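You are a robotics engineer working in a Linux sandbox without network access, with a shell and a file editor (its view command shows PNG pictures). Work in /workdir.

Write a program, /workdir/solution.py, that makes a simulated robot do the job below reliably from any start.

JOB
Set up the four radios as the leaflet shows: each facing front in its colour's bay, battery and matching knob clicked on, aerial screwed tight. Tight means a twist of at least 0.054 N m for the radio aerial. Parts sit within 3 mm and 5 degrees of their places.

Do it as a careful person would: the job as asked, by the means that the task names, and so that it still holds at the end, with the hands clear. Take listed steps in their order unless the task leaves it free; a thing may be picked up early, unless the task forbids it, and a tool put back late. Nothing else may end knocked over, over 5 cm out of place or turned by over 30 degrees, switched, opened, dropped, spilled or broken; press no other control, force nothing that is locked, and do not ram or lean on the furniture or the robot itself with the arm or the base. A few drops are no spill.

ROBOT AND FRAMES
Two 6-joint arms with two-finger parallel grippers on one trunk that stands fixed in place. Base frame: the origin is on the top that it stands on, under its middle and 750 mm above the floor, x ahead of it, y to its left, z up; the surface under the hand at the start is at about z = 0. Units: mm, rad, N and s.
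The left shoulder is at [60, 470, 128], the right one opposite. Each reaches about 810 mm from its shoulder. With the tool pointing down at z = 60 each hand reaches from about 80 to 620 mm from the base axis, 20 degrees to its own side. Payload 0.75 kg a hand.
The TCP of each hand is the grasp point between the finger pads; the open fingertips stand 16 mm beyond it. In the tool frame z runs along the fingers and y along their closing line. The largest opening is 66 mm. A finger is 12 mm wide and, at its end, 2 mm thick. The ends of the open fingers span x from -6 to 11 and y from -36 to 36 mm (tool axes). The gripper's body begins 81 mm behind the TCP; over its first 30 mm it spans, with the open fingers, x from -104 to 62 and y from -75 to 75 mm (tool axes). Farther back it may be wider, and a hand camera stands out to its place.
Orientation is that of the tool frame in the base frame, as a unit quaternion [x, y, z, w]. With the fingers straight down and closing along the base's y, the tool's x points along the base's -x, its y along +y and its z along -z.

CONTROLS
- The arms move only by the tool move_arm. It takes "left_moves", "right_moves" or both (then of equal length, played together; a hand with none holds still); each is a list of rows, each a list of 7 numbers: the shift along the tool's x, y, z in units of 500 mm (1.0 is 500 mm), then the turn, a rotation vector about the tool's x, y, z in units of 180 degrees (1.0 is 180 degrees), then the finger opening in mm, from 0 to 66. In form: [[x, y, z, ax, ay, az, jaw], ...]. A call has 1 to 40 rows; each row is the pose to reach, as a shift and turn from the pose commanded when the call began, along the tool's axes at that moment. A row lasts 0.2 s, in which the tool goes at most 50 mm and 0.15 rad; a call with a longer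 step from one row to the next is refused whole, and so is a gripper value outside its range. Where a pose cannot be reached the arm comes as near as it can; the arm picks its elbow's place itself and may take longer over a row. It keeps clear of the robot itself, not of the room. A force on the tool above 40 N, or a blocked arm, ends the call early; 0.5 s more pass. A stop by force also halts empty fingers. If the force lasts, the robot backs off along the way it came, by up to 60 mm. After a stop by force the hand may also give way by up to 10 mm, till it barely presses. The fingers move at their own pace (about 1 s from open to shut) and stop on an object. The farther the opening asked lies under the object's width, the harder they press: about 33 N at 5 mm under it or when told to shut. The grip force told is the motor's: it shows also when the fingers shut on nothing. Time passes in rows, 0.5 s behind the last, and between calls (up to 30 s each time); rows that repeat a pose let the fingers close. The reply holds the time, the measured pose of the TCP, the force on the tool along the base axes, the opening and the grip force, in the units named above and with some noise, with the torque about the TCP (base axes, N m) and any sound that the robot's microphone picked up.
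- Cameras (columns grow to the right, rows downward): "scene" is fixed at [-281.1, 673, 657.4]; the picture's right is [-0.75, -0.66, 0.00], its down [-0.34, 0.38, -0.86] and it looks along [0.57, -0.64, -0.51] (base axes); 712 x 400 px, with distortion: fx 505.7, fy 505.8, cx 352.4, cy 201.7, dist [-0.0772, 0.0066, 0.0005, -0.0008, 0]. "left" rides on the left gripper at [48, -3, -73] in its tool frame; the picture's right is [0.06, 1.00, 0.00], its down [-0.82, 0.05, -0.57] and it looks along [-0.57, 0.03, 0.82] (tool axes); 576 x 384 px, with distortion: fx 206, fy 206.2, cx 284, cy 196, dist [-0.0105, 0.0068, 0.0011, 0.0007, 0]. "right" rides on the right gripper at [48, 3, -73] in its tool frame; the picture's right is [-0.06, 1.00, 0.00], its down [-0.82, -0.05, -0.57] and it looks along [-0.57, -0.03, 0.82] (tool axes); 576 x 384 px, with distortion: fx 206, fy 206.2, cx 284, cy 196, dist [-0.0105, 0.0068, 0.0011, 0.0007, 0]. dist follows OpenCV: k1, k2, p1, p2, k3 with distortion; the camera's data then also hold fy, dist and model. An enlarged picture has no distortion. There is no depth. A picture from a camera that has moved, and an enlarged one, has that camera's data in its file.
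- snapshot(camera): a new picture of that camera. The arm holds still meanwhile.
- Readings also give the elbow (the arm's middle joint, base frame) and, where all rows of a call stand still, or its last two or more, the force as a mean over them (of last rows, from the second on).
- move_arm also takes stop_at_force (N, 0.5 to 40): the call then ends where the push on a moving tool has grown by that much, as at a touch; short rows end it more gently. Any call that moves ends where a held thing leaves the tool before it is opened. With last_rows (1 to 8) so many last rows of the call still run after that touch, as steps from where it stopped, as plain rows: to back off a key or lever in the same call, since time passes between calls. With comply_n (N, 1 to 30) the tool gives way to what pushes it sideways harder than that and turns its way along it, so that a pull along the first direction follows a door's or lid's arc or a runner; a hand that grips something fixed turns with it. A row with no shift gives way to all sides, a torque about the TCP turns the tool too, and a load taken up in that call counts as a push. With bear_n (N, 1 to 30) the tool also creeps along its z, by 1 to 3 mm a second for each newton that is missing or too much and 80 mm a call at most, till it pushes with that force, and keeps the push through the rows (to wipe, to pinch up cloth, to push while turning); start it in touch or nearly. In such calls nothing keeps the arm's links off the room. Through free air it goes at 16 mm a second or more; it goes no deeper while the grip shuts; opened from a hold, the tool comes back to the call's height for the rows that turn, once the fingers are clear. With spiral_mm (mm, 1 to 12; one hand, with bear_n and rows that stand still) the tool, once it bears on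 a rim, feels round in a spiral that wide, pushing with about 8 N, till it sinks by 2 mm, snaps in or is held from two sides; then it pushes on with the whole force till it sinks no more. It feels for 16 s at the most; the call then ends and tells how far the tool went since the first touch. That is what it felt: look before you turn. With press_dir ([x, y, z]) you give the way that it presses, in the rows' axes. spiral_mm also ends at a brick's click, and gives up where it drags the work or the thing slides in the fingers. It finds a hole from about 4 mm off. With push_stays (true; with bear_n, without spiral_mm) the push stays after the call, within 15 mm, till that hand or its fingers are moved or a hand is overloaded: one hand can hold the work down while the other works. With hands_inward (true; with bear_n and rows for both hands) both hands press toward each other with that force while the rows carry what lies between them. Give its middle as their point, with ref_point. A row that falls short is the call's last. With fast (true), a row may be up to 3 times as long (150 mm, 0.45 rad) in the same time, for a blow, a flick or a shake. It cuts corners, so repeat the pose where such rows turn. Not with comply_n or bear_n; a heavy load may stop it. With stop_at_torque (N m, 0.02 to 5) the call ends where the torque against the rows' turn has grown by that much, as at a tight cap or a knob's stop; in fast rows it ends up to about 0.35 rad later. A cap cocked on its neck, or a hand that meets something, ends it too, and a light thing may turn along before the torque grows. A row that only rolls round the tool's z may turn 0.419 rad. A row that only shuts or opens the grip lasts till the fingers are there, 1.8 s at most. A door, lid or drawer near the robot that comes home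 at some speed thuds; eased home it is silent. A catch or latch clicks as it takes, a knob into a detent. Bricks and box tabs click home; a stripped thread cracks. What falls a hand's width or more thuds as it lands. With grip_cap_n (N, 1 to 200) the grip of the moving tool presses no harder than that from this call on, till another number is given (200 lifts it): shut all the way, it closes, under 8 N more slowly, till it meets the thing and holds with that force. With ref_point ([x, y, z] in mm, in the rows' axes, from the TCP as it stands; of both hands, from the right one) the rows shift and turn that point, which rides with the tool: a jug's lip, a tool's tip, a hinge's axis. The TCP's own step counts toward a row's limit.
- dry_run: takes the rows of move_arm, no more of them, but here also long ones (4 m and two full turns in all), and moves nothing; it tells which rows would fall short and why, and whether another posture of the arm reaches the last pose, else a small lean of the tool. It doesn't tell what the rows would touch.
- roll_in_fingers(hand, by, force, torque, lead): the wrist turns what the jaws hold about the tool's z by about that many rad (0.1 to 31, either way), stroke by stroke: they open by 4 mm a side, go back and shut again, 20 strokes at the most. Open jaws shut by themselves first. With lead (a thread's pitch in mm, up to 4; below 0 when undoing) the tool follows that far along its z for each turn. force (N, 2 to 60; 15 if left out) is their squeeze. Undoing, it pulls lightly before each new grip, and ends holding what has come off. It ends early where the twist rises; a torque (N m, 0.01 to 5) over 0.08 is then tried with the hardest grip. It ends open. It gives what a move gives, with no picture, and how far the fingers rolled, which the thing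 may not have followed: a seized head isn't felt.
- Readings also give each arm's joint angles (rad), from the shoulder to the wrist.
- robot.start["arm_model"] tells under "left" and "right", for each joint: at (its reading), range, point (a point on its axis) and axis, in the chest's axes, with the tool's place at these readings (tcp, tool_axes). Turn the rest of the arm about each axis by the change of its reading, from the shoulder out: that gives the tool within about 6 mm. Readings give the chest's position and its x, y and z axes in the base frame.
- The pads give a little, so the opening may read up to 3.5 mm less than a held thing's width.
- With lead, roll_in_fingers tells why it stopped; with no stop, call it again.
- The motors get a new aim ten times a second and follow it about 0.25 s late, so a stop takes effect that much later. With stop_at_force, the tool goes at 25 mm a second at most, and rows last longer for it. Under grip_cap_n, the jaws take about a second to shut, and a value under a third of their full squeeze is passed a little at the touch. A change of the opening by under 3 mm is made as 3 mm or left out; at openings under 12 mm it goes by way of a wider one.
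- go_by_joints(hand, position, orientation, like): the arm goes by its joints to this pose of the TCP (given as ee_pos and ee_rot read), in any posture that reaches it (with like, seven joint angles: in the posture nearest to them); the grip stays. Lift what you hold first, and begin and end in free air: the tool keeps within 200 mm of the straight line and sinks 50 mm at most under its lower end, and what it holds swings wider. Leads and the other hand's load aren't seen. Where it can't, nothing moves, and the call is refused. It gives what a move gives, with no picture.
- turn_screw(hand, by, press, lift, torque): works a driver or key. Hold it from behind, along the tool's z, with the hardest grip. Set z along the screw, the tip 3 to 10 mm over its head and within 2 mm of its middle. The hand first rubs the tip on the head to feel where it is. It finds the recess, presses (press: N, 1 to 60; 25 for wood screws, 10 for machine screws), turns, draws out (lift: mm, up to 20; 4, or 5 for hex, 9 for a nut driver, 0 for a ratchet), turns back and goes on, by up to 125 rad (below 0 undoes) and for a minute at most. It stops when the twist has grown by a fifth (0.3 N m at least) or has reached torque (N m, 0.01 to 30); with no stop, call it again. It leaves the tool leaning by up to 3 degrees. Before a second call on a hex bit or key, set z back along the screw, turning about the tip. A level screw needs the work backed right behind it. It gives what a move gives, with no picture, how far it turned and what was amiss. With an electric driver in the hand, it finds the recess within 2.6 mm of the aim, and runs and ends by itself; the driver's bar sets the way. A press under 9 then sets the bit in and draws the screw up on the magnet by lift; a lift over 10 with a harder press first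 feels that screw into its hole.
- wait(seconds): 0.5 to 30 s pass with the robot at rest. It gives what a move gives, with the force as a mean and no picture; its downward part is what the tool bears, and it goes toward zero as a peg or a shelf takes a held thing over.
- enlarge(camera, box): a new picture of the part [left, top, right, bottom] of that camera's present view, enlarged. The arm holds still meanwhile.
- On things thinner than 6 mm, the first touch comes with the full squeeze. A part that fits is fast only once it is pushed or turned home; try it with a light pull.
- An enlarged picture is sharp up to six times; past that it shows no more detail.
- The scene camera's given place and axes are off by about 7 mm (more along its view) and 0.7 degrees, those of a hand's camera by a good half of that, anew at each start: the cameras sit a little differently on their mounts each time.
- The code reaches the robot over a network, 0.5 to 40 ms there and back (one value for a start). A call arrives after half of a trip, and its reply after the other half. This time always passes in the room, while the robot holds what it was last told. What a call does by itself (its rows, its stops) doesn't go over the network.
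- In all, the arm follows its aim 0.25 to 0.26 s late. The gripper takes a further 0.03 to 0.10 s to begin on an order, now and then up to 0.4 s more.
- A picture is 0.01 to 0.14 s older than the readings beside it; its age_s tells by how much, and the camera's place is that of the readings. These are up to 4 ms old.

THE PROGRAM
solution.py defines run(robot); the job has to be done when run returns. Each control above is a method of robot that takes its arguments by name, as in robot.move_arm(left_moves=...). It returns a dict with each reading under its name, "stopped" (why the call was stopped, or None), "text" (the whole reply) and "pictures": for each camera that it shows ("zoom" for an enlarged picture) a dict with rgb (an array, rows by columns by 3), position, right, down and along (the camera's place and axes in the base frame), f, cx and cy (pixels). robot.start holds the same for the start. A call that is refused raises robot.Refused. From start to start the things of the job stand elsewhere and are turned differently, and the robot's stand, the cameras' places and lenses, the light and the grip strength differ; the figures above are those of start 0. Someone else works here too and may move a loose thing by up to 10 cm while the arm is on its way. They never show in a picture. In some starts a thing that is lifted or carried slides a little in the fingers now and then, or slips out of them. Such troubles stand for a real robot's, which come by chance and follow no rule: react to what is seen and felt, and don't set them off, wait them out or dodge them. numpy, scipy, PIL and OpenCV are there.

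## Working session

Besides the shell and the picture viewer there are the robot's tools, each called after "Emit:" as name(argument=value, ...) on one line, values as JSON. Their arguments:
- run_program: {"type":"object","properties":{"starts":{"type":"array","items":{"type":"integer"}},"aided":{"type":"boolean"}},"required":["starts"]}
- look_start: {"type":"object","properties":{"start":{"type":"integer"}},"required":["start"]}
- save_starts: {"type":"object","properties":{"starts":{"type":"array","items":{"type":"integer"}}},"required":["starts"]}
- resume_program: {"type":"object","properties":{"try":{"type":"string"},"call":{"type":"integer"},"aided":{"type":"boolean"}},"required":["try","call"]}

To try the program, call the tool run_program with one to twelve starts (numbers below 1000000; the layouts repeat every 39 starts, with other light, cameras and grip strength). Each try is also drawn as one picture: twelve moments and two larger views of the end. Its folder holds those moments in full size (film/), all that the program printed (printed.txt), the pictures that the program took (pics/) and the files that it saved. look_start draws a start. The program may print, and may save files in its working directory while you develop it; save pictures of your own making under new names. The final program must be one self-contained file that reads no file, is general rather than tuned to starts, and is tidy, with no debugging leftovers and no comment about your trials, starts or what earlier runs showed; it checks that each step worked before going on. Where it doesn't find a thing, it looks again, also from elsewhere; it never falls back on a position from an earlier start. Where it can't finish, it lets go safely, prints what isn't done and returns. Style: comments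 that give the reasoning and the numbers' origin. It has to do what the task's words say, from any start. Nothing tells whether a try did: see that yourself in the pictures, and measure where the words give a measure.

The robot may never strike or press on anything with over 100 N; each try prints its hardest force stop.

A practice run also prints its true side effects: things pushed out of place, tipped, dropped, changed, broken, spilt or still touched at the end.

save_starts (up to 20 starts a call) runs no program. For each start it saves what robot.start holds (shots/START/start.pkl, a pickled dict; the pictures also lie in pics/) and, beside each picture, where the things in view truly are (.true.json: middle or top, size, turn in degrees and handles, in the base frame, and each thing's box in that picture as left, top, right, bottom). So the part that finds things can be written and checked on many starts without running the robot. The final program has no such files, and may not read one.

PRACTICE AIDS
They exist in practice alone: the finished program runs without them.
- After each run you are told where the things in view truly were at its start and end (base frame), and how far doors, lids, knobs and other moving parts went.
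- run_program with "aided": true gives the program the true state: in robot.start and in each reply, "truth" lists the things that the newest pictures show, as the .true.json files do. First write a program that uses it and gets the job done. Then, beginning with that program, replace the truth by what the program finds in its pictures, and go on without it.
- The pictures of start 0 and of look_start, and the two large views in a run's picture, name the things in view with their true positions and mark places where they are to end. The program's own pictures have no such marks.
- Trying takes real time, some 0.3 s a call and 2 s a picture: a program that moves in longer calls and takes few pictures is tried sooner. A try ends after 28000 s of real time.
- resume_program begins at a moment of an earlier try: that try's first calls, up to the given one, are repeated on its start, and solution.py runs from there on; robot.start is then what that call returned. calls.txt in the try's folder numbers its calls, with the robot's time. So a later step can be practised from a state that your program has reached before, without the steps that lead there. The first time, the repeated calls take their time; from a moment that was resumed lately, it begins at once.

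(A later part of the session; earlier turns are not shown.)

```bash
cd /workdir; sed -n 330,660p src/e_job.py
```

```text
                guess = charger_from_labels(view)
                if guess is not None:
                    self.charger.T = upright(*guess[:2, 3], 0, yaw_of(guess))
                    self.settle(self.charger)
                    if self.check_charger(arm, 0):
                        return self.settle(self.charger)
        raise Trouble('the charger was not found again')

    def find(self, part):
        """Looks for a part that was moved or dropped: around its last place, then all over the table."""
        last = np.clip(part.middle[:2], *TABLE) if part.T is not None else np.array([280, 0])
        places = sorted(itertools.product((90, 300), (-350, -117, 117, 350)), key=lambda p: np.linalg.norm(p - last))

        def possible(T):
            return apply(T, np.concatenate(part.shape.hulls))[:, 2].min() > -5 and self.is_free(part, T, -3)

        for x, y in [last] + places:
            views = [self.snapshot(arm) for arm in self.stations(np.array([max(x, 90), y, 30]), 310, 0)]
            poses = [T for T in self.likely_poses(views, part, (x, y)) if self.is_free(part, T, -6)] if views else []
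            for T in poses[:3]:
                middle = apply(T, part.shape.middle)
                close = [self.zoom(arm, [middle], 30 + part.shape.height / 3) for arm in self.stations(middle, 240, -15)]
                if close:
                    merit, T = identify(close, part, middle, self.level_at(middle)[0], self.parts, possible)
                    if merit > 0.63:    # the part itself gets 0.7 or more, other things less than 0.6
                        return self.take_as(part, T)
        raise Trouble(f'the {part} was not found')

    def take_as(self, part, T):
        """Notes where a part was found. One that stands is on a level surface, or in a holder."""
        part.T, part.buried = T, 0.0
        if tilt_of(T) < LEANS:
            level = self.level_at(T[:3, 3])[0]
            part.T = upright(*T[:2, 3], level if T[2, 3] < level + 7 else T[2, 3], yaw_of(T))
            if self.room(apply(part.T, [5 * Z]), self.fixtures) < -3:
                part.buried = HOLDER_HEIGHT

    # ---- moving about

    def raised(self, arm, T):
        """The tool pose T, or so much higher that the fingers and what they hold pass over everything."""
        tops = [apply(part.T, np.concatenate(part.shape.hulls))[:, 2].max() for part in self.parts if part.in_hand is None]
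        safe = max(tops + [BOARD_TOP + RADIO.height]) + 22      # the tool may sag by 10 mm on the way
        points = [FINGERTIP * Z] if arm.held is None else apply(arm.held.in_hand, np.concatenate(arm.held.shape.hulls))
        return shift(z=max(0.0, safe - apply(T, points)[:, 2].min())) @ T

    @staticmethod
    def from_body(arm, point):
        """The level way to a point from the mast or the arm's own foot, whichever is nearer."""
        return min((point * (1, 1, 0), (point - arm.chain.shoulder) * (1, 1, 0)), key=np.linalg.norm)

    def is_allowed(self, arm, T, opening):
        """The robot stops a hand that nears its body; within 230 mm of that it is asked beforehand."""
        if min(np.linalg.norm(self.from_body(arm, apply(T, -back * Z))) for back in (0, WRIST)) > 230:
            return True
        self.use(arm)
        return arm.may_go(T, opening)

    def move(self, arm, T, pace=35.0):
        for attempt in range(3):
            if attempt:
                # The robot has kept the hand off its body, and from there only lets it move away.
                away = unit(self.from_body(arm, apply(arm.tool, -90 * Z)))
                arm.move(shift(*15 * attempt * away + 8 * Z) @ arm.tool, 10)
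            if arm.move(T, pace):
                return
            if arm.held is not None and 'left the tool' in arm.reply['text']:
                raise self.dropped(arm)
            if arm.reply['stopped']:
                break
            if np.linalg.norm(arm.miss(arm.leaned(T))[:3]) < 12:
                return
        raise Trouble(f'the {arm.side} arm was stopped on its way')

    def rise(self, arm):
        above = self.raised(arm, arm.tool)
        if above[2, 3] - arm.tool[2, 3] > 10:
            self.move(arm, above, 20)

    def rest(self, arm):
        self.rise(arm)
        self.move(arm, hand_down((280, arm.sign * 430, 290), math.pi))

    def use(self, arm):
        """Sends the other arm out of this one's way."""
        if self.active not in (None, arm):
            self.rest(self.active)
        self.active = arm

    def travel(self, arm, T):
        """Up, across over everything, and down to T."""
        self.use(arm)
        self.rise(arm)
        above = self.raised(arm, T)
        if arm.held is not None and above[2, 3] - arm.tool[2, 3] > 35:
            self.move(arm, shift(z=above[2, 3] - arm.tool[2, 3]) @ arm.tool, 20)    # room to swing it upright
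        self.move(arm, above)
        if above[2, 3] - T[2, 3] > 1:
            self.move(arm, T, 20)

    def clearance(self, T, opening, part=None, level=0.0):
        """The least gap between the hand at T, or on its way down there, and the things around. The
        fingers may come near to the part and to the surface, at that level, on which it rests."""
        things = [thing for thing in self.parts + self.fixtures if thing is not part]
        fingers, hand = (np.concatenate([apply(T, points) + z * Z for z in (0, 25, 50)])
                         for points in (finger_points(opening), HAND))
        return min(self.room(fingers, [thing for thing in things if thing.shape.height > level + 3]),
                   self.room(hand, things), hand[:, 2].min())

    def grasps(self, part, T, goal=None, slack=0.0):
        """The ways to hold the part at T and, without letting go, at goal: (merit, arm, tool pose in the
        part's frame). Room for the fingers counts most, then a bent arm and an unwound wrist."""
        fit, ways = FITS[part.name], []
        for arm, yaw in itertools.product(self.arms, fit.closing or np.arange(0, 360, 15) * DEG):
            grasp = fit.grasp(yaw)
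            tools = [T @ grasp] + ([] if goal is None else [shift(z=5) @ goal @ grasp])
            far = max(arm.stretch(tool) for tool in tools)
            # A round part may arrive at any yaw.
            rolls = [abs(arm.roll_at(tool)) for tool in tools[:1 if part.shape.is_round else 2]]
            if far < STRETCH + slack and max(rolls) < ROLL_LIMIT:
                merit = min(self.clearance(tools[0], fit.opening, part, T[2, 3]), 12) - 0.5 * rolls[0] - far / 100
                # A battery's pocket shows only to a camera behind the radio.
                ways.append((merit + 2 * (part.name == 'battery' and yaw > 0), arm, grasp))
        ways.sort(key=lambda way: -way[0])
        while T is part.T and ways and not self.is_allowed(ways[0][1], T @ ways[0][2], fit.opening):
            ways.pop(0)
        return ways

    # ---- taking and putting

    def seat_of(self, part, carrier):
        if part.name == 'radio':
            return carrier.T @ shift(BAY_X[COLOURS.index(part.colour)], BAY_Y, BAY_FLOOR)
        return carrier.T @ FITS[part.name].seat

    def pick(self, arm, part, grasp):
        """Takes the part a little way up. False if it slid in the fingers and was set back."""
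        fit = FITS[part.name]
        over = part.shape.height - (fit.centre[2] - FINGERTIP)      # lifts the fingertips to its top
        arm.jaw = 66.0
        self.travel(arm, shift(z=over + 22) @ part.T @ grasp)
        if not self.check_standing(arm, part):
            raise Lost(part)
        arm.grip(fit.opening)
        place = self.levelled(part.T)
        T = place @ grasp
        self.move(arm, shift(z=over + 8) @ T, 10)
        arm.nudge(arm.leaned(shift(z=over + 4) @ T))
        self.move(arm, shift(z=9) @ T, 10)
        arm.glide(T)
        arm.grip(0)
        if not fit.fills(arm.width):
            arm.grip(fit.opening)
            raise Lost(part)
        buried = part.buried
        self.take_up(arm, part, grasp)
        depth = arm.tip()[2]
        self.move(arm, shift(z=HOLDER_HEIGHT + 8) @ arm.tool, 6)
        self.check_held(arm)
        # It is set back if little of it is left between the pads; into a holder only if it has not left that.
        if arm.tip()[2] > depth + (11 if buried else 6):
            self.set_down(arm, place, yaw_of(arm.tool))
            part.buried = buried
            return False
        return True

    @staticmethod
    def levelled(T):
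        return upright(*T[:3, 3], yaw_of(T))

    @staticmethod
    def take_up(arm, part, grasp):
        """From now on the part counts as held. The pads centre it between them and square it up, but
        leave it free along their faces."""
        off = to_twist(inverse(arm.tool) @ part.T @ grasp) * (1, 0, 1, 0, 1, 0)
        arm.held, part.in_hand, part.buried = part, from_twist(off) @ inverse(grasp), 0.0

    @staticmethod
    def hand_off(arm):
        """From now on the held part counts as standing where it is."""
        part = arm.held
        part.T, part.in_hand, arm.held = arm.tool @ part.in_hand, None, None

    def withdraw(self, arm, top):
        arm.ease()
        arm.grip(min(66, max(arm.width + 14, 22)))
        self.move(arm, shift(z=top + 22 - apply(arm.tool, arm.tip())[2]) @ arm.tool, 10)
        arm.grip(66)

    def holding_at(self, arm, T, yaw=None):
        """The tool pose that puts the held part at T. A round part is turned to give the tool that yaw."""
        tool = T @ inverse(arm.held.in_hand)
        if yaw is not None:
            tool = T @ upright(0, 0, 0, yaw - yaw_of(tool)) @ inverse(arm.held.in_hand)
        return tool

    def set_down(self, arm, T, yaw=None):
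        part = arm.held
        arm.land(self.holding_at(arm, T, yaw))
        self.hand_off(arm)
        self.withdraw(arm, part.T[2, 3] + part.shape.height)
        part.T = shift(*(part.middle - apply(T, part.shape.middle))[:2]) @ T

    def put_aside(self, arm, T):
        part, yaw = arm.held, None
        if part.shape.is_round:
            yaw = yaw_of(T @ next(grasp for _, other, grasp in self.grasps(part, T, slack=SLACK) if other is arm))
        self.travel(arm, shift(z=22) @ self.holding_at(arm, T, yaw))
        self.check_held(arm)
        self.set_down(arm, T, yaw)

    # ---- parts that have fallen

    def holds(self, part, T, steep=False):
        """The ways to take a part that lies or leans at T, best first: across its level width, the
        fingers tilted along it. If steep, those from which it can be stood up, else laid down flat."""
        if part.shape.is_round:
            level = unit(np.cross(Z, T[2, :3])) if abs(T[2, 2]) < 0.95 else None
            acrosses = [level, -level] if level is not None else [turn(Z * a * DEG) @ X for a in range(0, 360, 45)]
            point, width = {'knob': 11, 'aerial': 22}[part.name] * Z, FITS[part.name].width
        else:
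            axis = int(abs(T[2, 1]) < abs(T[2, 0]))
            acrosses = [np.eye(3)[axis], -np.eye(3)[axis]]
            point = np.array({'radio': (0, TOWER_Y, 88), 'battery': (0, 0, 78)}[part.name])
            width = {'radio': (48, 21.5), 'battery': (52, 17)}[part.name][axis]
        ground, found = self.level_at(apply(T, point))[0], []
        for across, tilt in itertools.product(acrosses, np.arange(-50, 51, 10) * DEG):
            along = turn(across * tilt) @ unit(T[2, :3] @ across * across - T[2, :3])
            if (-along[2] if steep else math.hypot(*along[:2])) < math.cos(51 * DEG):
                continue
            R = np.column_stack([np.cross(across, along), across, along])
            for depth, play in itertools.product((3, 7, 12), (7, 14)):
                grasp = pose(R, point) @ shift(-PAD_X, 0, depth - FINGERTIP)
                arms = [arm for arm in self.arms if arm.reaches(T @ grasp)]
                if arms and (depth == 3 or apply(T @ grasp, finger_points(width))[:, 2].min() > ground + 1):
                    gap = self.clearance(T @ grasp, width + play, part, ground)
                    # With the camera on the upper side, the part is seen better.
                    merit = min(gap, 10) + 0.25 * (depth + play) + (T @ grasp)[2, 0]
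                    found += [Hold(arm, grasp, width, width + play, gap, merit) for arm in arms]
        return sorted(found, key=lambda hold: -hold.merit)

    def usable(self, part, T, gap, steep=False):
        """Those holds of different attitudes that leave that gap, are allowed and were not tried before."""
        known = list(part.tried)
        for hold in self.holds(part, T, steep):
            R = (T @ hold.grasp)[:3, :3]
            if hold.gap > gap and not any(arm is hold.arm and np.abs(R - other).max() < 0.1 for arm, other in known):
                known.append((hold.arm, R))
                if self.is_allowed(hold.arm, T @ hold.grasp, hold.opening):
                    yield hold

    def placing(self, part, hold, attitude):
        """Free places at which that hold can put the part down in that attitude."""
        for (x, y), yaw in itertools.product(self.free_spots(part, hold.arm)[:30], range(0, 360, 30)):
            T = upright(x, y, 0, yaw * DEG) @ attitude
            if (hold.arm.reaches(T @ hold.grasp) and self.clearance(T @ hold.grasp, hold.opening, part) > 12
                    and self.room(apply(T, np.concatenate(part.shape.hulls)), self.others(part)) > 12
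                    and self.is_allowed(hold.arm, T @ hold.grasp, hold.opening)):
                yield T

    def plan_turn(self, part):
        """A hold and a goal for a fallen part. The hand can tilt by 40 degrees one way and 50 the other,
        just enough to stand it up; where it lies too cramped for that, it is first laid in the open."""
        for hold in itertools.islice(self.usable(part, part.T, 5, steep=True), 8):
            for T in self.placing(part, hold, np.eye(4)):
                return hold, T
        for hold in itertools.islice(self.usable(part, part.T, -3), 8):
            for side in (90, -90):
                flat = part.shape.resting(turn(hold.grasp[:3, 1] * side * DEG))
                elsewhere = (T for T in self.placing(part, hold, flat)
                             if np.linalg.norm(apply(T, part.shape.middle) - part.middle) > 30)
                for T in itertools.islice(elsewhere, 24):
                    if any(self.usable(part, T, 9, steep=True)):
                        return hold, T
        raise Trouble(f'the {part} lies where it cannot be taken')

    def turn_up(self, part):
        """Stands a fallen part up, or lays it where that can be done."""
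        hold, goal = self.plan_turn(part)
        arm = hold.arm
        part.tried.append((arm, (part.T @ hold.grasp)[:3, :3]))
        arm.jaw = 66.0
        self.travel(arm, shift(z=45) @ part.T @ hold.grasp @ shift(z=-15))
        view = self.zoom(arm, apply(part.T, part.shape.edges[:, :3]), 15)
        _, T = sweep([EdgeMap(view, part, self.parts, 1.0)], part, part.T, lattice(13.5, 1.5))
        sighting = Sighting(view, part, T, spread(1.5, 1.5, 2, 2), self.parts, (3, 2, 1.2, 0.8, 0.5))
        if sighting.support < 0.5:
            raise Lost(part)
        part.T = sighting.T
        T = part.T @ hold.grasp
        arm.grip(hold.opening)
        self.move(arm, shift(z=50) @ T, 10)
        if part.shape.is_round and apply(T, finger_points(0))[:, 2].min() < self.level_at(part.middle)[0] + 4:
            arm.land(T)     # the fingertips have to be on the ground to get below its middle
        else:
            arm.glide(T, touch=6)
        if arm.miss(T)[2] > -10:    # else a finger has come down on something
            arm.grip(0)
        if not hold.width - 6 < arm.width < hold.width + 3:
            self.withdraw(arm, part.middle[2] + 30)
            raise Lost(part)
        self.take_up(arm, part, hold.grasp)
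        part.tried.clear()
        self.move(arm, shift(z=25) @ arm.tool, 6)
        self.check_held(arm)
        self.travel(arm, shift(z=22) @ self.holding_at(arm, goal))
        self.check_held(arm)
        self.move(arm, shift(z=14) @ self.holding_at(arm, goal), 8)
        self.set_down(arm, goal)

    # ---- fitting

    def check_carrier(self, arm, part, carrier):
        """Measures the place where the part belongs."""
        if carrier is self.charger or not self.check_standing(arm, carrier):
            # A radio that the held battery hides is taken to be where its bay is.
            if not self.check_charger(arm, BAY_X[COLOURS.index(carrier.colour or part.colour)]):
                raise Lost(self.charger)
            carrier = self.charger
        self.settle(carrier)

    def settle(self, carrier):
        """What is fitted to a part goes where that part goes."""
        for part in self.parts:
            if part.home is carrier:
                part.T = self.seat_of(part, carrier)
                self.settle(part)

    def front_yaw(self, arm, carrier, tool_pose):
        """A tool yaw with the camera before the radio, as near to square as the wrist allows."""
        yaws = [yaw_of(carrier.T) + angle * DEG for angle in (-90, -110, -70, -130, -50)]
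```

```bash
cd /workdir; sed -n 660,970p src/e_job.py
```

```text
        yaws = [yaw_of(carrier.T) + angle * DEG for angle in (-90, -110, -70, -130, -50)]
        return next(yaw for yaw in yaws if abs(arm.roll_at(tool_pose(yaw))) < ROLL_LIMIT)

    def insert(self, arm, part, carrier):
        """Sets the held part into or onto its carrier, so far that it stands by itself."""
        fit, yaw = FITS[part.name], None
        if part.shape.is_round:
            yaw = self.front_yaw(arm, carrier, lambda yaw: self.holding_at(arm, self.seat_of(part, carrier), yaw))

        def over(height, back=0.0):
            return shift(z=height) @ self.holding_at(arm, self.seat_of(part, carrier) @ shift(y=back), yaw)

        def measure():
            self.check_held(arm)
            self.check_carrier(arm, part, carrier)

        def offset():
            x, y, z = apply(inverse(self.seat_of(part, carrier)) @ arm.tool, arm.tip())
            return math.hypot(x, y), z

        if part.name == 'battery':
            # It passes the tower with only 2 mm to spare, so it comes down a little behind its place.
            self.travel(arm, over(TOWER_TOP + 6, 6))
            measure()
            self.move(arm, over(fit.entry + 20, 4), 12)
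        else:
            self.travel(arm, over(fit.entry + 20))
        measure()
        entered = False
        for spiral in (2, 2, 3, 3, 4, 4):
            if not entered:
                arm.glide(over(fit.entry + 9))
                measure()
                arm.glide(over(fit.entry - 5), touch=5)
            # The arm meets the hole about every other time; from the rim it has to feel for it.
            if entered or offset()[1] > fit.entry - 2.2:
                arm.press(6, 0.6, spiral_mm=spiral)
            if offset()[1] > fit.sunk - 1:
                arm.press(6)
            measure()
            aside, height = offset()
            entered = aside < min(12, 0.6 * fit.width) and height < fit.entry - 1.7
            if entered and height < fit.sunk:
                return
            if not entered:
                self.move(arm, shift(z=fit.entry + 17 - height) @ arm.tool, 8)
        raise Trouble(f'the {part} did not go into the {carrier}')

    def click_home(self, arm, part):
        """Presses a battery or knob home with the closed fingertips, in which a held one would slide.
        Both snap in at 10 to 14 N."""
        top = apply(part.T, part.shape.height * Z)

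        def on_top(yaw):
            return hand_down(top + FINGERTIP * Z, yaw) @ shift(x=-PAD_X)

        T = on_top(self.front_yaw(arm, part.home, on_top))
        self.travel(arm, shift(z=FITS[part.name].sunk + 12) @ T)
        arm.grip(0)
        arm.sounds.clear()
        for force in (22, 26, 30):
            arm.glide(shift(z=-1) @ T, touch=5)
            arm.push(T, force)
            self.move(arm, shift(z=15) @ arm.tool, 10)
            if arm.clicked:
                return self.move(arm, shift(z=15) @ arm.tool, 10)
        raise Trouble(f'the {part} did not click on the {part.home}')

    def centre_on(self, arm, part):
        """Puts the open fingers squarely around a standing aerial: off the wrist's axis it would be swung
        about and roll out of the narrow pads, and lower down the fingertips would meet the knob."""
        if not self.check_standing(arm, part):
            raise Lost(part)
        goal = shift(z=1) @ self.levelled(part.T) @ FITS['aerial'].grasp(yaw_of(arm.tool) - yaw_of(part.T))
        for _ in range(4):
            miss = arm.miss(goal)
            if math.hypot(*miss[:2]) < 1.0 and abs(miss[2]) < 3.5:
                break
            arm.nudge(arm.leaned(goal))

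    def screw(self, arm, part):
        """Stroke by stroke, until the twist stops the wrist and a fresh grip gets no farther."""
        stopped, level = False, arm.tool[2, 3]
        for _ in range(14):
            if FITS['aerial'].fills(arm.width):
                angle = arm.roll(ROLL_LIMIT - arm.q[5], 0.3 if part.turned < THREAD / 2 else 0.15,
                                 stop_at_torque=TIGHTEN)
                part.turned += angle
                before, stopped = stopped, 'torque' in (arm.reply['stopped'] or '') and FITS['aerial'].fills(arm.width)
                if before and stopped and angle < 0.5:
                    break
            arm.ease()
            arm.grip(22)        # 4 mm a side: the fingertips pass between the aerial and the knob
            if arm.q[5] > ROLL_LIMIT - 1:
                if arm.tool[2, 3] < level - 3.5:
                    self.move(arm, shift(z=level - arm.tool[2, 3]) @ arm.tool)
                arm.roll(-ROLL_LIMIT - arm.q[5])
            self.centre_on(arm, part)
            arm.grip(0)
        else:
            raise Trouble(f'the aerial of the {part.home} does not get tight')
        if part.turned < THREAD - math.pi:
            raise Trouble(f'the aerial of the {part.home} jams in its thread')

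    def fit_on(self, arm, part, carrier):
        arm.sounds.clear()
        self.insert(arm, part, carrier)
        snaps = part.name in ('battery', 'knob')
        if snaps:
            # A battery let go half way would lean and jam. The pads hold to about 20 N.
            yaw = yaw_of(arm.tool) if part.shape.is_round else None
            arm.push(self.holding_at(arm, self.seat_of(part, carrier), yaw), 20)
        top = apply(arm.tool @ part.in_hand, part.shape.height * Z)[2]
        self.hand_off(arm)
        part.home = carrier
        self.settle(carrier)
        if part.name == 'aerial':
            self.screw(arm, part)
        self.withdraw(arm, top)
        part.is_done = arm.clicked if snaps else self.check_standing(arm, part)
        if part.name == 'aerial' and 'pop' in arm.sounds:       # the fingers have brushed the knob off
            for other in self.parts:
                other.is_done &= not (other.name == 'knob' and other.home is carrier)

    def secure(self, part):
        """Makes a part fast that is on its carrier already, after making sure that it is there."""
        arm = min(self.arms, key=lambda arm: arm.stretch(hand_down(part.middle, 0)) - 60 * (arm is self.active))

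        def holding(yaw):
            return self.levelled(part.T) @ FITS[part.name].grasp(yaw - yaw_of(part.T))

        yaw = self.front_yaw(arm, part if part.name == 'radio' else part.home, holding)
        arm.jaw = 66.0
        self.travel(arm, shift(z=60) @ holding(yaw))
        self.check_carrier(arm, part, part.home)
        # A battery, grey against the table, hardly shows behind the tower: the fingertips feel for it.
        if part.name != 'battery' and not self.check_standing(arm, part):
            part.home = None
            raise Lost(part)
        if part.name == 'aerial':
            arm.grip(22)
            self.move(arm, shift(z=9) @ holding(yaw), 10)
            self.centre_on(arm, part)
            arm.grip(0)
            self.screw(arm, part)
            self.withdraw(arm, part.T[2, 3] + AERIAL.height)
        elif part.name != 'radio':
            self.click_home(arm, part)
        part.is_done = True

    # ---- planning

    def others(self, part):
        return [thing for thing in self.parts + self.fixtures if thing is not part]

    def free_spots(self, part, arm=None):
        """Places on the table with room around the part, those best for that arm, or for both, first."""
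        spots = []
        for x, y in itertools.product(range(100, 401, 15), range(-315, 316, 15)):
            room = self.room([(x, y, 5)], self.others(part)) - (12 if part.shape.is_round else 35)
            far = max(one.stretch(shift(x, y) @ FITS[part.name].grasp(0)) for one in ([arm] if arm else self.arms))
            # One arm is asked about for a tilted hand, which needs more room from the robot's body.
            cramped = max(0, 210 - np.linalg.norm(self.from_body(arm, np.array([x, y, 0])))) if arm else 0
            if room > 8:
                spots.append((min(room, 60) - 0.3 * max(0, far - (420 if arm else 540)) - 0.7 * cramped, x, y))
        return [(x, y) for _, x, y in sorted(spots, reverse=True)]

    def plan(self, part, seat):
        """Arm, grasp and goal for the part's next move: its seat if one arm can carry it there, else a
        place on the table from which one can."""
        for slack in (0.0, SLACK):
            ways = self.grasps(part, part.T, seat, slack)
            if ways:
                return *ways[0][1:], seat
            for x, y in self.free_spots(part)[:40]:
                best = None
                for yaw in (0,) if part.shape.is_round else range(0, 360, 45):
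                    spot = upright(x, y, 0, yaw * DEG)
                    there, on = self.grasps(part, part.T, spot, slack - 5), self.grasps(part, spot, seat, slack - 5)
                    if there and on and on[0][0] > -3 and (best is None or there[0][0] + on[0][0] > best[0]):
                        best = there[0][0] + on[0][0], *there[0][1:], spot
                if best:
                    return best[1:]
        raise Trouble(f'the {part} is out of reach')

    def effort(self, part, carrier):
        """How far the nearer arm has to stretch to bring the part to that carrier."""
        tools = [T @ FITS[part.name].grasp(0) for T in (part.T, self.seat_of(part, carrier))]
        far = min(max(arm.stretch(tool) for tool in tools) for arm in self.arms)
        return far ** 2 * (1 if far < STRETCH - 2 else 4)

    def advance(self, part, carrier):
        """Makes the next move that the part needs."""
        if part.home is not None:
            return self.secure(part)
        if tilt_of(part.T) > LEANS or not self.grasps(part, part.T, slack=SLACK):
            return self.turn_up(part)
        seat = self.seat_of(part, carrier)
        arm, grasp, goal = self.plan(part, seat)
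        if self.pick(arm, part, grasp):
            if goal is seat:
                self.fit_on(arm, part, carrier)
            else:
                self.put_aside(arm, goal)

    def free_hand(self):
        """After a mishap: sets down what the hand still holds, or opens it, and takes it up."""
        arm = self.active
        if arm.held is not None:
            part = arm.held
            self.rise(arm)
            self.check_held(arm)
            hold = Hold(arm, inverse(part.in_hand), arm.width, arm.width + 14)
            flats = [part.shape.resting(turn(hold.grasp[:3, 1] * side * DEG)) for side in (90, -90)]
            goal = next((T for attitude in [np.eye(4)] + flats for T in self.placing(part, hold, attitude)), None)
            if goal is None:
                raise Trouble(f'there is no room to put the {part} down')
            self.travel(arm, shift(z=14) @ self.holding_at(arm, goal))
            self.set_down(arm, goal)
        else:
            self.withdraw(arm, arm.tool[2, 3] + 15)

    def install(self, part, carrier):
        """Goes on until the part is fast in its place. After a mishap the hand is freed first, and what
        is lost is looked for."""
        mishaps, lost, busy = [], None, False
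        for _ in range(16):
            try:
                if lost is self.charger:
                    self.find_charger()
                    lost = None
                if busy:
                    self.free_hand()
                    busy = False
                if lost is not None and lost.home is None:
                    self.find(lost)
                lost = None
                self.advance(part, carrier)
                if part.is_done:
                    return
            except (Trouble, self.robot.Refused) as mishap:
                mishaps.append(str(mishap))
                lost, busy = getattr(mishap, 'part', lost), True
                if len(mishaps) > 5 or 'not found' in mishaps[-1]:
                    break
        self.free_hand()
        raise Trouble('; '.join([f'the {part} could not be fitted', *dict.fromkeys(mishaps)]))

    def attempt(self, part, carrier):
        """One part that cannot be fitted is no reason to leave the rest, as long as the hand is free."""
        try:
            self.install(part, carrier)
        except Trouble as trouble:
            print(trouble)
            if self.active.held is not None:
                raise

    def pairs(self, name):
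        """Which part of this kind goes on which carrier."""
        parts = [part for part in self.parts if part.name == name]
        radios = [part for part in self.parts if part.name == 'radio' and part.is_done]
        if name == 'radio':
            return [(part, self.charger) for part in parts]
        if name == 'knob':
            return [(part, radio) for part in parts for radio in radios if radio.colour == part.colour]
        count = min(len(parts), len(radios))
        return min((list(zip(some, order)) for some in itertools.combinations(parts, count)
                    for order in itertools.permutations(radios, count)),
                   key=lambda pairs: sum(self.effort(*pair) for pair in pairs))

    def work(self):
        for arm in self.arms:
            self.rest(arm)
        for arm in self.arms:
            self.survey_board(arm, self.survey_charger(arm))
        for part in self.missing():
            try:
                self.find(part)
                self.parts.append(part)
            except Trouble as trouble:
                print(trouble)
        for name in FITS:
            for part, carrier in self.pairs(name):
                self.attempt(part, carrier)
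        for part in self.parts:
            if part.home is not None and not part.is_done:
                self.attempt(part, part.home)

    def run(self):
        try:
            self.work()
        except (Trouble, self.robot.Refused) as trouble:
            print(trouble)
        try:
            if self.active is not None:
                self.rest(self.active)
        except (Trouble, self.robot.Refused) as trouble:
            print(trouble)
        done = {(part.name, part.colour or part.home.colour) for part in self.parts if part.is_done}
        left = [f'{colour} radio' + ('' if name == 'radio' else f"'s {name}")
                for name in FITS for colour in COLOURS if (name, colour) not in done]
        print('Not done: ' + ', '.join(left) if left else 'All four radios are set up.')


def run(robot):
    Job(robot).run()
```

```bash
cd /workdir; cat src/a_base.py src/b_arm.py; cat dev/hook.py
```

```text
"""Sets up four radios in their charger: radios, batteries, knobs, aerials, in the leaflet's order.

The arms' readings are off by degrees and the fits leave about a millimetre of room, so everything
rests on the hand cameras: models of the parts are fitted to the edges in the pictures, first to
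calibrate each arm, then from close by before every grasp and every insertion.
Units are mm, rad and N unless a name or comment says degrees. Poses are 4 x 4 matrices.
"""
import itertools
import math
import re

import cv2
import numpy as np
from scipy.optimize import least_squares, nnls
from scipy.spatial.transform import Rotation

DEG = math.pi / 180
X, Y, Z = np.eye(3)


class Trouble(Exception):
    """A step did not work; the text says which."""


class Lost(Trouble):
    """A part is not where it was thought to be."""

    def __init__(self, part):
        super().__init__(f'the {part} is not where it was')
        self.part = part


# ---------------------------------------------------------------- poses

def pose(rotation=None, position=(0, 0, 0)):
    T = np.eye(4)
    T[:3, 3] = position
    if rotation is not None:
        T[:3, :3] = rotation
    return T


def turn(vector):
    return cv2.Rodrigues(np.asarray(vector, float))[0]


def shift(x=0.0, y=0.0, z=0.0):
    return pose(None, (x, y, z))


def upright(x, y, z, yaw):
    return pose(turn(Z * yaw), (x, y, z))


def inverse(T):
    return pose(T[:3, :3].T, -T[:3, :3].T @ T[:3, 3])


def apply(T, points):
    return np.asarray(points, float) @ T[:3, :3].T + T[:3, 3]


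def from_twist(v):
    return pose(turn(v[3:]), v[:3])


def to_twist(T):
    return np.r_[T[:3, 3], Rotation.from_matrix(T[:3, :3]).as_rotvec()]


def yaw_of(T):
    return math.atan2(T[1, 0], T[0, 0])


def tilt_of(T):
    return math.acos(min(1.0, T[2, 2]))


def unit(v):
    return v / np.maximum(np.linalg.norm(v, axis=-1, keepdims=True), 1e-9)


def wrap(angle):
    return (angle + math.pi) % (2 * math.pi) - math.pi


def lattice(radius, step, first=X, second=Y):
    line = np.arange(-radius, radius + 0.01, step)
    return np.array([a * first + b * second for a in line for b in line])


def axes_pose(axes, position):
    """Pose from three rounded axes, made orthonormal again."""
    u, _, v = np.linalg.svd(np.transpose(axes))
    return pose(u @ v, position)


def camera_pose(picture):
    return axes_pose([picture['right'], picture['down'], picture['along']], picture['position'])


def hand_down(position, yaw):
    """Tool pose with the fingers straight down and the camera on the side that yaw points to."""
    return pose(turn(Z * yaw) @ np.diag([1.0, -1.0, -1.0]), position)


# ---------------------------------------------------------------- one arm

JOINTS = [0, 1, 3, 4, 5, 6]     # the third of the seven readings is no joint
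WRIST = 200.0                   # from the wrist's centre to the TCP (arm model)
STRETCH = 600.0                 # shoulder to wrist: 606 when straight, less a margin
ELBOW_CRANK = 0.197             # the elbow's reading when the arm is straight (arm model)
BENDS = (25 * DEG, 118 * DEG)   # of the wrist: straight it is singular, and its stop is at 126 degrees
ROLL_LIMIT = 164 * DEG          # the robot allows the last joint 170 degrees each way
FINGERTIP = 16.0
PAD_X = 2.6                     # the middle of the pads lies this far along the tool's x
# Friction holds a joint until its command leads by about this much. These are three quarters of
# the measured leads, so that making up for them errs on the short side.
PLAY = np.array([0.17, 0.80, 0.50, 0.18, 0.28, 0.20]) * DEG
STIFFNESS = np.array([120, 120, 120, 50, 55, 13]) * 1000.0      # N mm/rad, measured by pushing on the table


class Chain:
    """The nominal kinematics given in robot.start."""

    def __init__(self, start, side):
        model, chest = start['arm_model'][side], np.array(start['chest position'])
        # The left arm is the right one's mirror image; its joints are counted the other way to treat both alike.
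        self.sense = np.array([-1, 1, 1, -1, 1, -1]) if side == 'left' else np.ones(6)
        self.at = self.angles(model['at'])
        self.points = np.array(model['point'])[JOINTS] + chest
        self.axes = unit(np.array(model['axis'])[JOINTS]) * self.sense[:, None]
        self.tool = axes_pose(model['tool_axes'], model['tcp'] + chest)
        self.shoulder = self.points[1]

    def angles(self, readings):
        return np.array(readings)[JOINTS] * self.sense

    def forward(self, q):
        """The tool's pose, and each joint's axis and a point on it."""
        T, axes, points = np.eye(4), [], []
        for axis, point, angle in zip(self.axes, self.points, q - self.at):
            axes.append(T[:3, :3] @ axis)
            points.append(apply(T, point))
            R = turn(axis * angle)
            T = T @ pose(R, point - R @ point)
        return T @ self.tool, np.array(axes), np.array(points)

    def solve(self, goal, q):
        """Joint angles for a pose, by Newton's method from q."""
        for _ in range(40):
            T, axes, points = self.forward(q)
            spin = to_twist(goal @ inverse(T))[3:]
            error = np.r_[goal[:3, 3] - T[:3, 3], WRIST * spin]
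            if np.abs(error).max() < 2e-3:
                break
            J = np.r_[np.cross(axes, T[:3, 3] - points).T, WRIST * axes.T]
            step = np.linalg.solve(J.T @ J + np.eye(6), J.T @ error)
            q = q + step / max(1.0, np.abs(step).max() / 0.4)
        return q

    def overhang(self, q):
        """How far the hand hangs out from the shoulder and elbow (m): their load goes with it."""
        T, axes, points = self.forward(q)
        return np.array([axes[j] @ np.cross(T[:3, 3] - points[j], -Z) if j in (1, 2) else 0.0
                         for j in range(6)]) / 1000


class Arm:
    """Moves one hand to true poses, given a calibration of its readings."""

    # The calibration: joint offsets, shift and turn of the arm's foot, shift and turn of the camera
    # on its mount, sag of shoulder and elbow per metre of overhang. SPREAD is what to expect of each.
    SPREAD = np.r_[[2.5 * DEG] * 6, [6.0] * 3, [0.7 * DEG] * 3, [4.0] * 3, [0.5 * DEG] * 3, [1.5 * DEG] * 2]

    def __init__(self, robot, side):
        self.robot, self.side = robot, side
        self.sign = 1 if side == 'left' else -1
        self.chain = Chain(robot.start, side)
        self.cal = np.zeros(len(self.SPREAD))
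        self.sounds = []            # heard since the present step began
        self.take_readings(robot.start)
        self.mount = inverse(self.read) @ camera_pose(robot.start['pictures'][side])
        self.jaw = 66.0
        self.held = None
        self.white = None           # the table's colour in this camera
        self.mount_misfit = None    # how well a pose of the camera explains the fingers' edges
        self.forget_command()

    def take_readings(self, reply):
        side = self.side
        self.read = pose(Rotation.from_quat(reply[side + '_ee_rot']).as_matrix(), reply[side + '_ee_pos'])
        # The pose is read more finely than the joints, so their angles are worked out from it.
        self.q = self.chain.solve(self.read, self.chain.angles(reply[side + '_joint angles']))
        self.force = np.array(reply[side + '_wrist_force'])
        self.width = reply[side + '_gripper_width']
        self.reply = reply
        self.sounds += re.findall(r'\b(snap|click|pop)\b', reply['text'])

    @property
    def clicked(self):
        """A push fit snaps as it takes, and pops as it comes off again."""
        return bool(self.sounds) and self.sounds[-1] != 'pop'

    def forget_command(self):
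        """Rows count from the commanded pose, which is never told; after a stop it is near the tool."""
        self.aim, self.aim_q, self.play = self.read.copy(), self.q.copy(), np.zeros(6)

    def offsets(self, q, cal):
        return cal[:6] + np.r_[0, cal[18:20], 0, 0, 0] * self.chain.overhang(q)

    def foot(self, cal):
        return shift(*self.chain.shoulder) @ from_twist(cal[6:12]) @ shift(*-self.chain.shoulder)

    def tool_at(self, q, cal=None):
        cal = self.cal if cal is None else cal
        return self.foot(cal) @ self.chain.forward(q + self.offsets(q, cal))[0]

    def eye(self, cal=None):
        """The camera's true pose in the tool frame."""
        return self.mount @ from_twist((self.cal if cal is None else cal)[12:18])

    @property
    def tool(self):
        return self.tool_at(self.q)

    def joints_for(self, goal, near=None):
        """Readings at which the tool is truly at goal: near given ones, else elbow up, wrist unwound."""
        if near is None:
            out = goal[:3, 3] - WRIST * goal[:3, 2] - self.chain.shoulder
            bearing = math.atan2(out[1], out[0])
            bend = math.acos(min(np.linalg.norm(out) / 606, 0.995))
            shoulder = math.acos(unit(out)[2]) - bend - ELBOW_CRANK
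            elbow = 2 * bend + ELBOW_CRANK
            seed = np.array([bearing, shoulder, elbow, 0.0, math.pi - shoulder - elbow,
                             wrap(bearing - yaw_of(goal) + math.pi)])
        else:
            seed = near + self.offsets(near, self.cal)
        true = self.chain.solve(inverse(self.foot(self.cal)) @ goal, seed)
        q = true - self.offsets(true - self.offsets(true, self.cal), self.cal)
        if near is None:
            q[5] = wrap(q[5])
        return q

    def stretch(self, goal):
        return np.linalg.norm(apply(goal, -WRIST * Z) - apply(self.foot(self.cal), self.chain.shoulder))

    def bend(self, goal):
        """About the angle between forearm and fingers. Upper arm and forearm are of nearly one length."""
        out = apply(goal, -WRIST * Z) - apply(self.foot(self.cal), self.chain.shoulder)
        forearm = turn(unit(np.cross(Z, out)) * math.acos(min(np.linalg.norm(out) / 606, 1))) @ unit(out)
        return math.acos(np.clip(forearm @ goal[:3, 2], -1, 1))

    def reaches(self, goal):
        """Can the hand take this pose, however it is tilted, with every joint well within its range?"""
        if not (130 < self.stretch(goal) < STRETCH and BENDS[0] < self.bend(goal) < BENDS[1]):
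            return False
        q = self.joints_for(goal)
        return abs(q[3]) < 100 * DEG and q[4] > 0 and abs(q[5]) < ROLL_LIMIT

    def roll_at(self, goal):
        """About what the last joint reads at a pose with the fingers down."""
        out = goal[:3, 3] - apply(self.foot(self.cal), self.chain.shoulder)
        return wrap(math.atan2(out[1], out[0]) - yaw_of(goal) + math.pi - self.cal[5])

    def tip(self):
        """The end of the fingers or the foot of what they hold, in the tool frame."""
        if self.held is None:
            return FINGERTIP * Z
        return self.held.in_hand[:3, 3]

    def leaned(self, goal):
        """The pose itself, or, if that is beyond the arm, leaned outward about its tip just enough."""
        tip = apply(goal, self.tip())
        axis = unit(np.cross(tip - self.chain.shoulder, Z))
        step = shift(*tip) @ pose(turn(axis * 0.25 * DEG)) @ shift(*-tip)
        for _ in range(200):
            if self.stretch(goal) <= STRETCH and self.bend(goal) <= BENDS[1]:
                break
            goal = step @ goal
        return goal

    def rows(self, aims, jaw):
        twists = [to_twist(inverse(self.aim) @ T) for T in aims]
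        return {self.side + '_moves': [[float(v) for v in (*t[:3] / 500, *t[3:] / math.pi, jaw)] for t in twists]}

    def may_go(self, goal, opening):
        """Asks the robot whether it would let the hand come down to goal and stray 6 mm from there."""
        ends = [self.joints_for(shift(*d) @ goal) for d in (70 * Z, 35 * Z, 6 * X, 6 * Y, -6 * X, -6 * Y, -4 * Z)]
        way = list(np.linspace(self.q, ends[0], 7)[1:-1])
        text = self.robot.dry_run(**self.rows([self.chain.forward(q)[0] for q in way + ends], opening))['text']
        return all(int(row) <= len(way) for row in re.findall(r'\d+', text.split('(')[0]))

    def send(self, aims, **options):
        """Plays commanded poses as rows. False if the robot ended the call early."""
        for first in range(0, len(aims), 40):
            part = aims[first:first + 40]
            self.take_readings(self.robot.move_arm(**self.rows(part, self.jaw), **options))
            if self.reply['stopped'] or 'out of reach' in self.reply['text']:
                self.forget_command()
                return False
            self.aim = part[-1]
            self.aim_q = self.chain.solve(self.aim, self.q)
        return True

    def command(self, path):
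        """Plays a list of commanded joint angles, in rows of 48 mm and 0.145 rad at most."""
        aims, last = [], self.aim
        for q in path:
            aim = self.chain.forward(q)[0]
            step = to_twist(inverse(last) @ aim)
            count = math.ceil(max(np.linalg.norm(step[:3]) / 48, np.linalg.norm(step[3:]) / 0.145, 0.5))
            aims += [last @ from_twist(step * (k + 1) / count) for k in range(count)]
            last = aim
        return self.send(aims)

    def follow(self, path, least=0.05 * DEG):
        """Leads the joints through a list of readings. A joint that turns back is first taken across
        its play, or the joints would set off one after the other and the tool would swerve."""
        lead = self.aim_q - self.q - self.play * PLAY
        wanted, commands = self.q.copy(), []
        for q in path:
            moves = np.abs(q - wanted) > least
            self.play = np.where(moves, np.sign(q - wanted), self.play)
            wanted = np.where(moves, q, wanted)
            commands.append(wanted + lead + self.play * PLAY)
        return self.command(commands)

    def move(self, goal, pace=35.0):
        """Straight to a true pose, at pace mm a row, easing in and out."""
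        goal, here = self.leaned(goal), self.tool
        end = self.joints_for(goal)
        end[5] = np.clip(end[5], -ROLL_LIMIT - 3 * DEG, ROLL_LIMIT + 3 * DEG)
        way = goal[:3, 3] - here[:3, 3]
        angle = max(abs(end[5] - self.q[5]), np.linalg.norm(to_twist(inverse(here) @ goal)[3:]))
        count = math.ceil(1.3 * max(np.linalg.norm(way) / pace, angle / 0.13, 0.5))
        path, q = [], self.q
        for s in np.arange(1, count) / count:
            s -= 0.5 * math.sin(2 * math.pi * s) / (2 * math.pi)
            T = self.tool_at(self.q + s * (end - self.q))
            q = self.joints_for(self.leaned(pose(T[:3, :3], here[:3, 3] + s * way)), q)
            path.append(q)
        return self.follow(path + [end])

    def miss(self, goal):
        """What the tip lacks of its place at the tool pose goal: shift and turn along the base axes."""
        here = self.tool
        return np.r_[apply(goal, self.tip()) - apply(here, self.tip()), to_twist(goal @ inverse(here))[3:]]

    def nudge(self, goal):
        """One small step toward goal. A joint goes on in its last direction exactly but turns back
        only roughly, so turning back has to earn its cost."""
        within = np.array([0.45, 0.45, 2.0, 0.6 * DEG, 0.6 * DEG, 0.6 * DEG])    # errors that count alike
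        _, axes, points = self.chain.forward(self.q)
        J = np.r_[np.cross(axes, apply(self.read, self.tip()) - points).T, axes.T] / within[:, None]
        error, best = self.miss(goal) / within, None
        for back in itertools.product((False, True), repeat=6):
            signs = np.where(self.play < 0, -1, 1) * np.where(back, -1, 1)
            sizes, rest = nnls(np.r_[J * signs, np.eye(6) / DEG * 0.5], np.r_[error, np.zeros(6)])
            cost = rest ** 2 + np.dot(back, [1, 1, 3, 1, 3, 0.5])
            if best is None or cost < best[0]:
                best = cost, sizes * signs
        return self.follow([self.q + best[1]], least=0.01 * DEG)

    def glide(self, goal, touch=math.inf):
        """Sinks to goal in steps of 3 mm, steering on the way: joints that keep moving hold a line far
        better than joints that are corrected from rest. Ends early once the tool bears touch N more."""
        height, free = -self.miss(goal)[2], self.force[2]
        for above in np.linspace(height, 0, max(1, round(height / 3)) + 1)[1:]:
            if not self.nudge(self.leaned(shift(z=above) @ goal)) or self.force[2] - free > touch:
                break

    def land(self, goal):
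        """Sinks to goal, or up to 10 mm beyond, until the hand stands still and bears on something. The
        last step is taken back, so that little push is left when the fingers open or shut."""
        free = self.force[2]
        for above in np.arange(-self.miss(goal)[2] - 2.5, -10, -2.5):
            height, aim = self.tool[2, 3], self.aim_q
            self.nudge(self.leaned(shift(z=above) @ goal))
            # Friction alone can look like a light touch, so one counts only near the goal.
            if height - self.tool[2, 3] < 1.0 and self.force[2] - free > (2.5 if above < 4 else 7):
                self.command([aim])
                break

    def leads(self, force):
        """By how much the joints' commands have to lead for the tip to push straight down with that force.
        A command that only lay deeper would make the soft joints push outward too."""
        _, axes, points = self.chain.forward(self.q)
        return np.cross(axes, apply(self.read, self.tip()) - points) @ -Z * force / STIFFNESS

    def ease(self):
        """Takes back a push that is left in the command, or the hand would drop when it lets go. It goes by
        halves: the joints are up to twice as stiff on the way back, and a pull would undo a click."""
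        for _ in range(4):
            if self.force[2] > 4:
                self.command([self.aim_q - self.leads((self.force[2] - 1) / 2)])

    def push(self, goal, force):
        """Pushes down toward goal, harder by steps, until something clicks or bears force N."""
        lead, load, height = self.aim_q - self.q - self.play * PLAY, 0.0, math.inf
        for _ in range(30):
            done = self.clicked     # the click comes a millimetre or two before the end
            before, height = height, -self.miss(goal)[2]
            load += 3.0 if before - height < 1 else 0.0
            q = self.joints_for(self.leaned(shift(z=height - 2) @ goal), self.q)
            if not self.command([q + lead + self.leads(load)]):
                return
            if done or self.force[2] > force or load > 1.5 * force or height < -6:
                break
        self.play[:] = 0
        self.command([self.q + lead])

    def press(self, force, seconds=2.4, **options):
        """Creeps along the tool's z until it pushes with that force."""
        self.send([self.aim] * round(seconds / 0.2), bear_n=force, **options)
        self.forget_command()

    def roll(self, angle, step=0.4, **options):
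        """Turns the last joint alone, by step a row, so that the hand keeps its place. Gives how far it got."""
        before, count = self.q[5], math.ceil(abs(angle) / step)
        self.play[5] = np.sign(angle)
        self.send([self.aim @ pose(turn(Z * angle * (k + 1) / count)) for k in range(count)], **options)
        return self.q[5] - before

    def grip(self, opening):
        self.jaw = float(opening)
        self.send([self.aim] * 2)

# ---- DEV HOOK
import sys, pickle as _pk, traceback as _tb
np.set_printoptions(suppress=True,linewidth=200,precision=1)
_LOG=open('log.txt','w')
def L(*a): _LOG.write(f'[{len(REC.log)}] '+' '.join(str(x) for x in a)+'\n');_LOG.flush()
class _Rec:
    def __init__(s,robot): s._r=robot;s.start=robot.start;s.Refused=robot.Refused;s.log=[]
    def __getattr__(s,n):
        f=getattr(s._r,n)
        def g(**k):
            STATES[len(s.log)]=_state()
            r=f(**k);s.log.append((n,k,r))
            odd=[l for l in r.get('text','').split('\n') if n not in('snapshot','enlarge','dry_run') and not l.startswith(('left_','right_','chest','time_s','left joints','right joints','stops so'))]
            if odd: L('  !!',n,odd)
            return r
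        return g
SEEN={};NOTES=[];STATES={};JOB=None
def _state():
    if JOB is None: return None
    P=JOB.parts;ix=lambda p:P.index(p) if p in P else None
    return _pk.dumps(dict(arms=[{k:(ix(v) if k=='held' else v) for k,v in a.__dict__.items() if k not in('robot','chain','reply','mount_misfit')} for a in JOB.arms],
      parts=[{k:(ix(v) if k=='home' else v) for k,v in p.__dict__.items() if k not in('shape','tried')} for p in P],active=None if JOB.active is None else JOB.arms.index(JOB.active)))
_SH=lambda n:globals()[n.upper()]
def restore(robot,run_name,call):
    global REC,JOB
    st,states=_pk.load(open(f'/workdir/runs/{run_name}/states.pkl','rb'));S=_pk.loads(states[call])
    REC=_Rec(robot);REC.start=st;REC.log=[('none',{},{})]*call;JOB=Job(REC);JOB.working=1
    JOB.parts=[Part(p['name'],_SH(p['name'])) for p in S['parts']]
    for p,d in zip(JOB.parts,S['parts']):
        p.__dict__.update(d);p.home=None if d['home'] is None else JOB.parts[d['home']]
    JOB.charger=JOB.parts[0];JOB.fixtures+=[Part('holders',SOCKETS,T=b.T) for b in JOB.parts if b.name=='board']
    for p in JOB.parts: p.is_done=p.is_done or (p.home is not None and 'is_done' not in S['parts'][0])
    for a,d in zip(JOB.arms,S['arms']):
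        a.__dict__.update(d);a.held=None if d['held'] is None else JOB.parts[d['held']]
    JOB.active=None if S['active'] is None else JOB.arms[S['active']]
    return JOB
def part_named(n): return [p for p in JOB.parts if str(p)==n][0]
def _save():
    _pk.dump((REC.start,REC.log,NOTES),open('rec.pkl','wb'));_pk.dump((REC.start,STATES),open('states.pkl','wb'))
def _tw(T): v=to_twist(T);return np.r_[v[:3],v[3:]/DEG]
def _wrap(cls,name,after):
    f=getattr(cls,name)
    def g(s,*a,**k):
        r=f(s,*a,**k);after(s,r,*a,**k);return r
    setattr(cls,name,g)
def _v(s,r,arm,pic): s.idx=len(REC.log)-1
_wrap(View,'__init__',_v)
def _s(s,r,view,part,guess,doubt,others=(),*a,**k):
    if hasattr(JOB,'working') and not sys._getframe(2).f_code.co_name=='<genexpr>':
        NOTES.append(dict(idx=view.idx,side=view.arm.side,cal=view.arm.cal.copy(),white=view.arm.white,q=view.q,width=view.width,name=part.name,colour=part.colour,buried=part.buried,T=s.T,guess=guess,doubt=doubt,support=s.support,held=part.in_hand is not None,
          others=[(o.name,o.colour,o.T.copy(),None if o.in_hand is None else o.in_hand.copy()) for o in others if o is not part]))
        L('    sight',len(NOTES)-1,part,'held' if part.in_hand is not None else '',f'sup {s.support:.2f} n {s.count}','d',_tw(inverse(view.tool@part.in_hand if part.in_hand is not None else part.T)@s.T) if part.T is not None else '')
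_wrap(Sighting,'__init__',_s)
_wrap(Arm,'glide',lambda s,r,goal,*a,**k:L('    glide',s.miss(goal)[:3],s.miss(goal)[3:]/DEG,s.force))
_wrap(Arm,'press',lambda s,r,d,*a,**k:L('     press',d,k,'tip',apply(s.tool,s.tip()),'F',s.force,'w',s.width,'t',s.reply['time_s']))
_wrap(Arm,'roll',lambda s,r,a,*b,**k:L('     roll',round(a,2),'->',round(r,2),'F',s.force,'Tq',s.reply[s.side+'_wrist_torque'][2],'w',s.width,'g',s.reply[s.side+'_grasp_force']) if a>0 else 0)
_push=Arm.push
def _p(s,g,*b):
    i=len(REC.log);_push(s,g,*b);F=np.array([r[s.side+'_wrist_force'] for _,_,r in REC.log[i:]])
    L('     push',s.miss(g)[:3],s.miss(g)[3:]/DEG,'steps',len(F),'Fmax %.0f lat %.0f'%(F[:,2].max(),np.hypot(F[:,0],F[:,1]).max()),'F',s.force,s.clicked)
Arm.push=_p
_wrap(Job,'pick',lambda s,r,arm,part,*a:L('  picked',r,arm.side,part,'w',arm.width,None if part.in_hand is None else part.in_hand[:3,3]))
_wrap(Job,'survey_board',lambda s,r,arm,*a:L('survey',arm.side,arm.cal[:6]/DEG,arm.cal[6:9],arm.cal[9:12]/DEG,arm.cal[12:15],[(str(p),p.T[:2,3],round(yaw_of(p.T)/DEG)) for p in s.parts]))
def _co(s,r,arm,part,carrier):
    if part.in_hand is not None: L('   rel',_tw(inverse(s.seat_of(part,carrier))@arm.tool@part.in_hand)[:5])
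_wrap(Job,'check_carrier',_co)
_wrap(Job,'centre_on',lambda s,r,arm,part:L('     centred',apply(inverse(arm.tool),apply(part.T,20*Z))))
_wrap(Job,'find',lambda s,r,part:L('  FOUND AGAIN',part,part.middle,'tilt %.0f yaw %.0f'%(tilt_of(part.T)/DEG,yaw_of(part.T)/DEG),'buried',part.buried))
_wrap(Job,'plan_turn',lambda s,r,part:L('  TURN',part,r[0].arm.side,'merit %.1f'%r[0].merit,'open',r[0].opening,'pick z',(part.T@r[0].grasp)[:3,2]*10,'x up %.2f'%(part.T@r[0].grasp)[2,0],'goal',r[1][:3,3],'tilt %.0f'%(tilt_of(r[1])/DEG),'z',(r[1]@r[0].grasp)[:3,2]*10))
_id=identify
def identify(*a):
    JOB.__dict__.pop('working',0);r=_id(*a);JOB.working=1;L('  IDENT',len(a[0]),'views merit %.2f'%r[0],*(() if r[1] is None else (apply(r[1],a[1].shape.middle),'tilt %.0f'%(tilt_of(r[1])/DEG))));return r
_ti=Trouble.__init__
def _tinit(s,*a): Exception.__init__(s,*a);L('  MISHAP',a[0],sys._getframe(1).f_code.co_name,sys._getframe(2).f_code.co_name)
Trouble.__init__=_tinit
_wrap(Arm,'land',lambda s,r,goal:L('     landed',s.miss(goal)[:3],s.miss(goal)[3:]/DEG,'F',s.force))
_wrap(Arm,'may_go',lambda s,r,goal,o:0 if r else L('     not allowed',goal[:3,3],goal[:3,2]*10))
_inst=Job.install
def _install(s,part,carrier,*a):
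    s.working=1;L('install',part,carrier);_inst(s,part,carrier,*a);L('  done',part,_tw(inverse(s.seat_of(part,carrier))@part.T))
Job.install=_install
def run(robot):
    global REC,JOB
    REC=_Rec(robot);JOB=Job(REC)
    try: JOB.run()
    except Exception: L(_tb.format_exc());print(_tb.format_exc().strip().split('\n')[-1])
    finally: _save()
def experiment(run_name,call):
    def deco(f):
        def run(robot):
            job=restore(robot,run_name,call)
            try: f(job,job.active)
            except Exception: L(_tb.format_exc());print(_tb.format_exc().strip().split('\n')[-1])
            finally: _save()
        globals()['run']=run
    return deco
```

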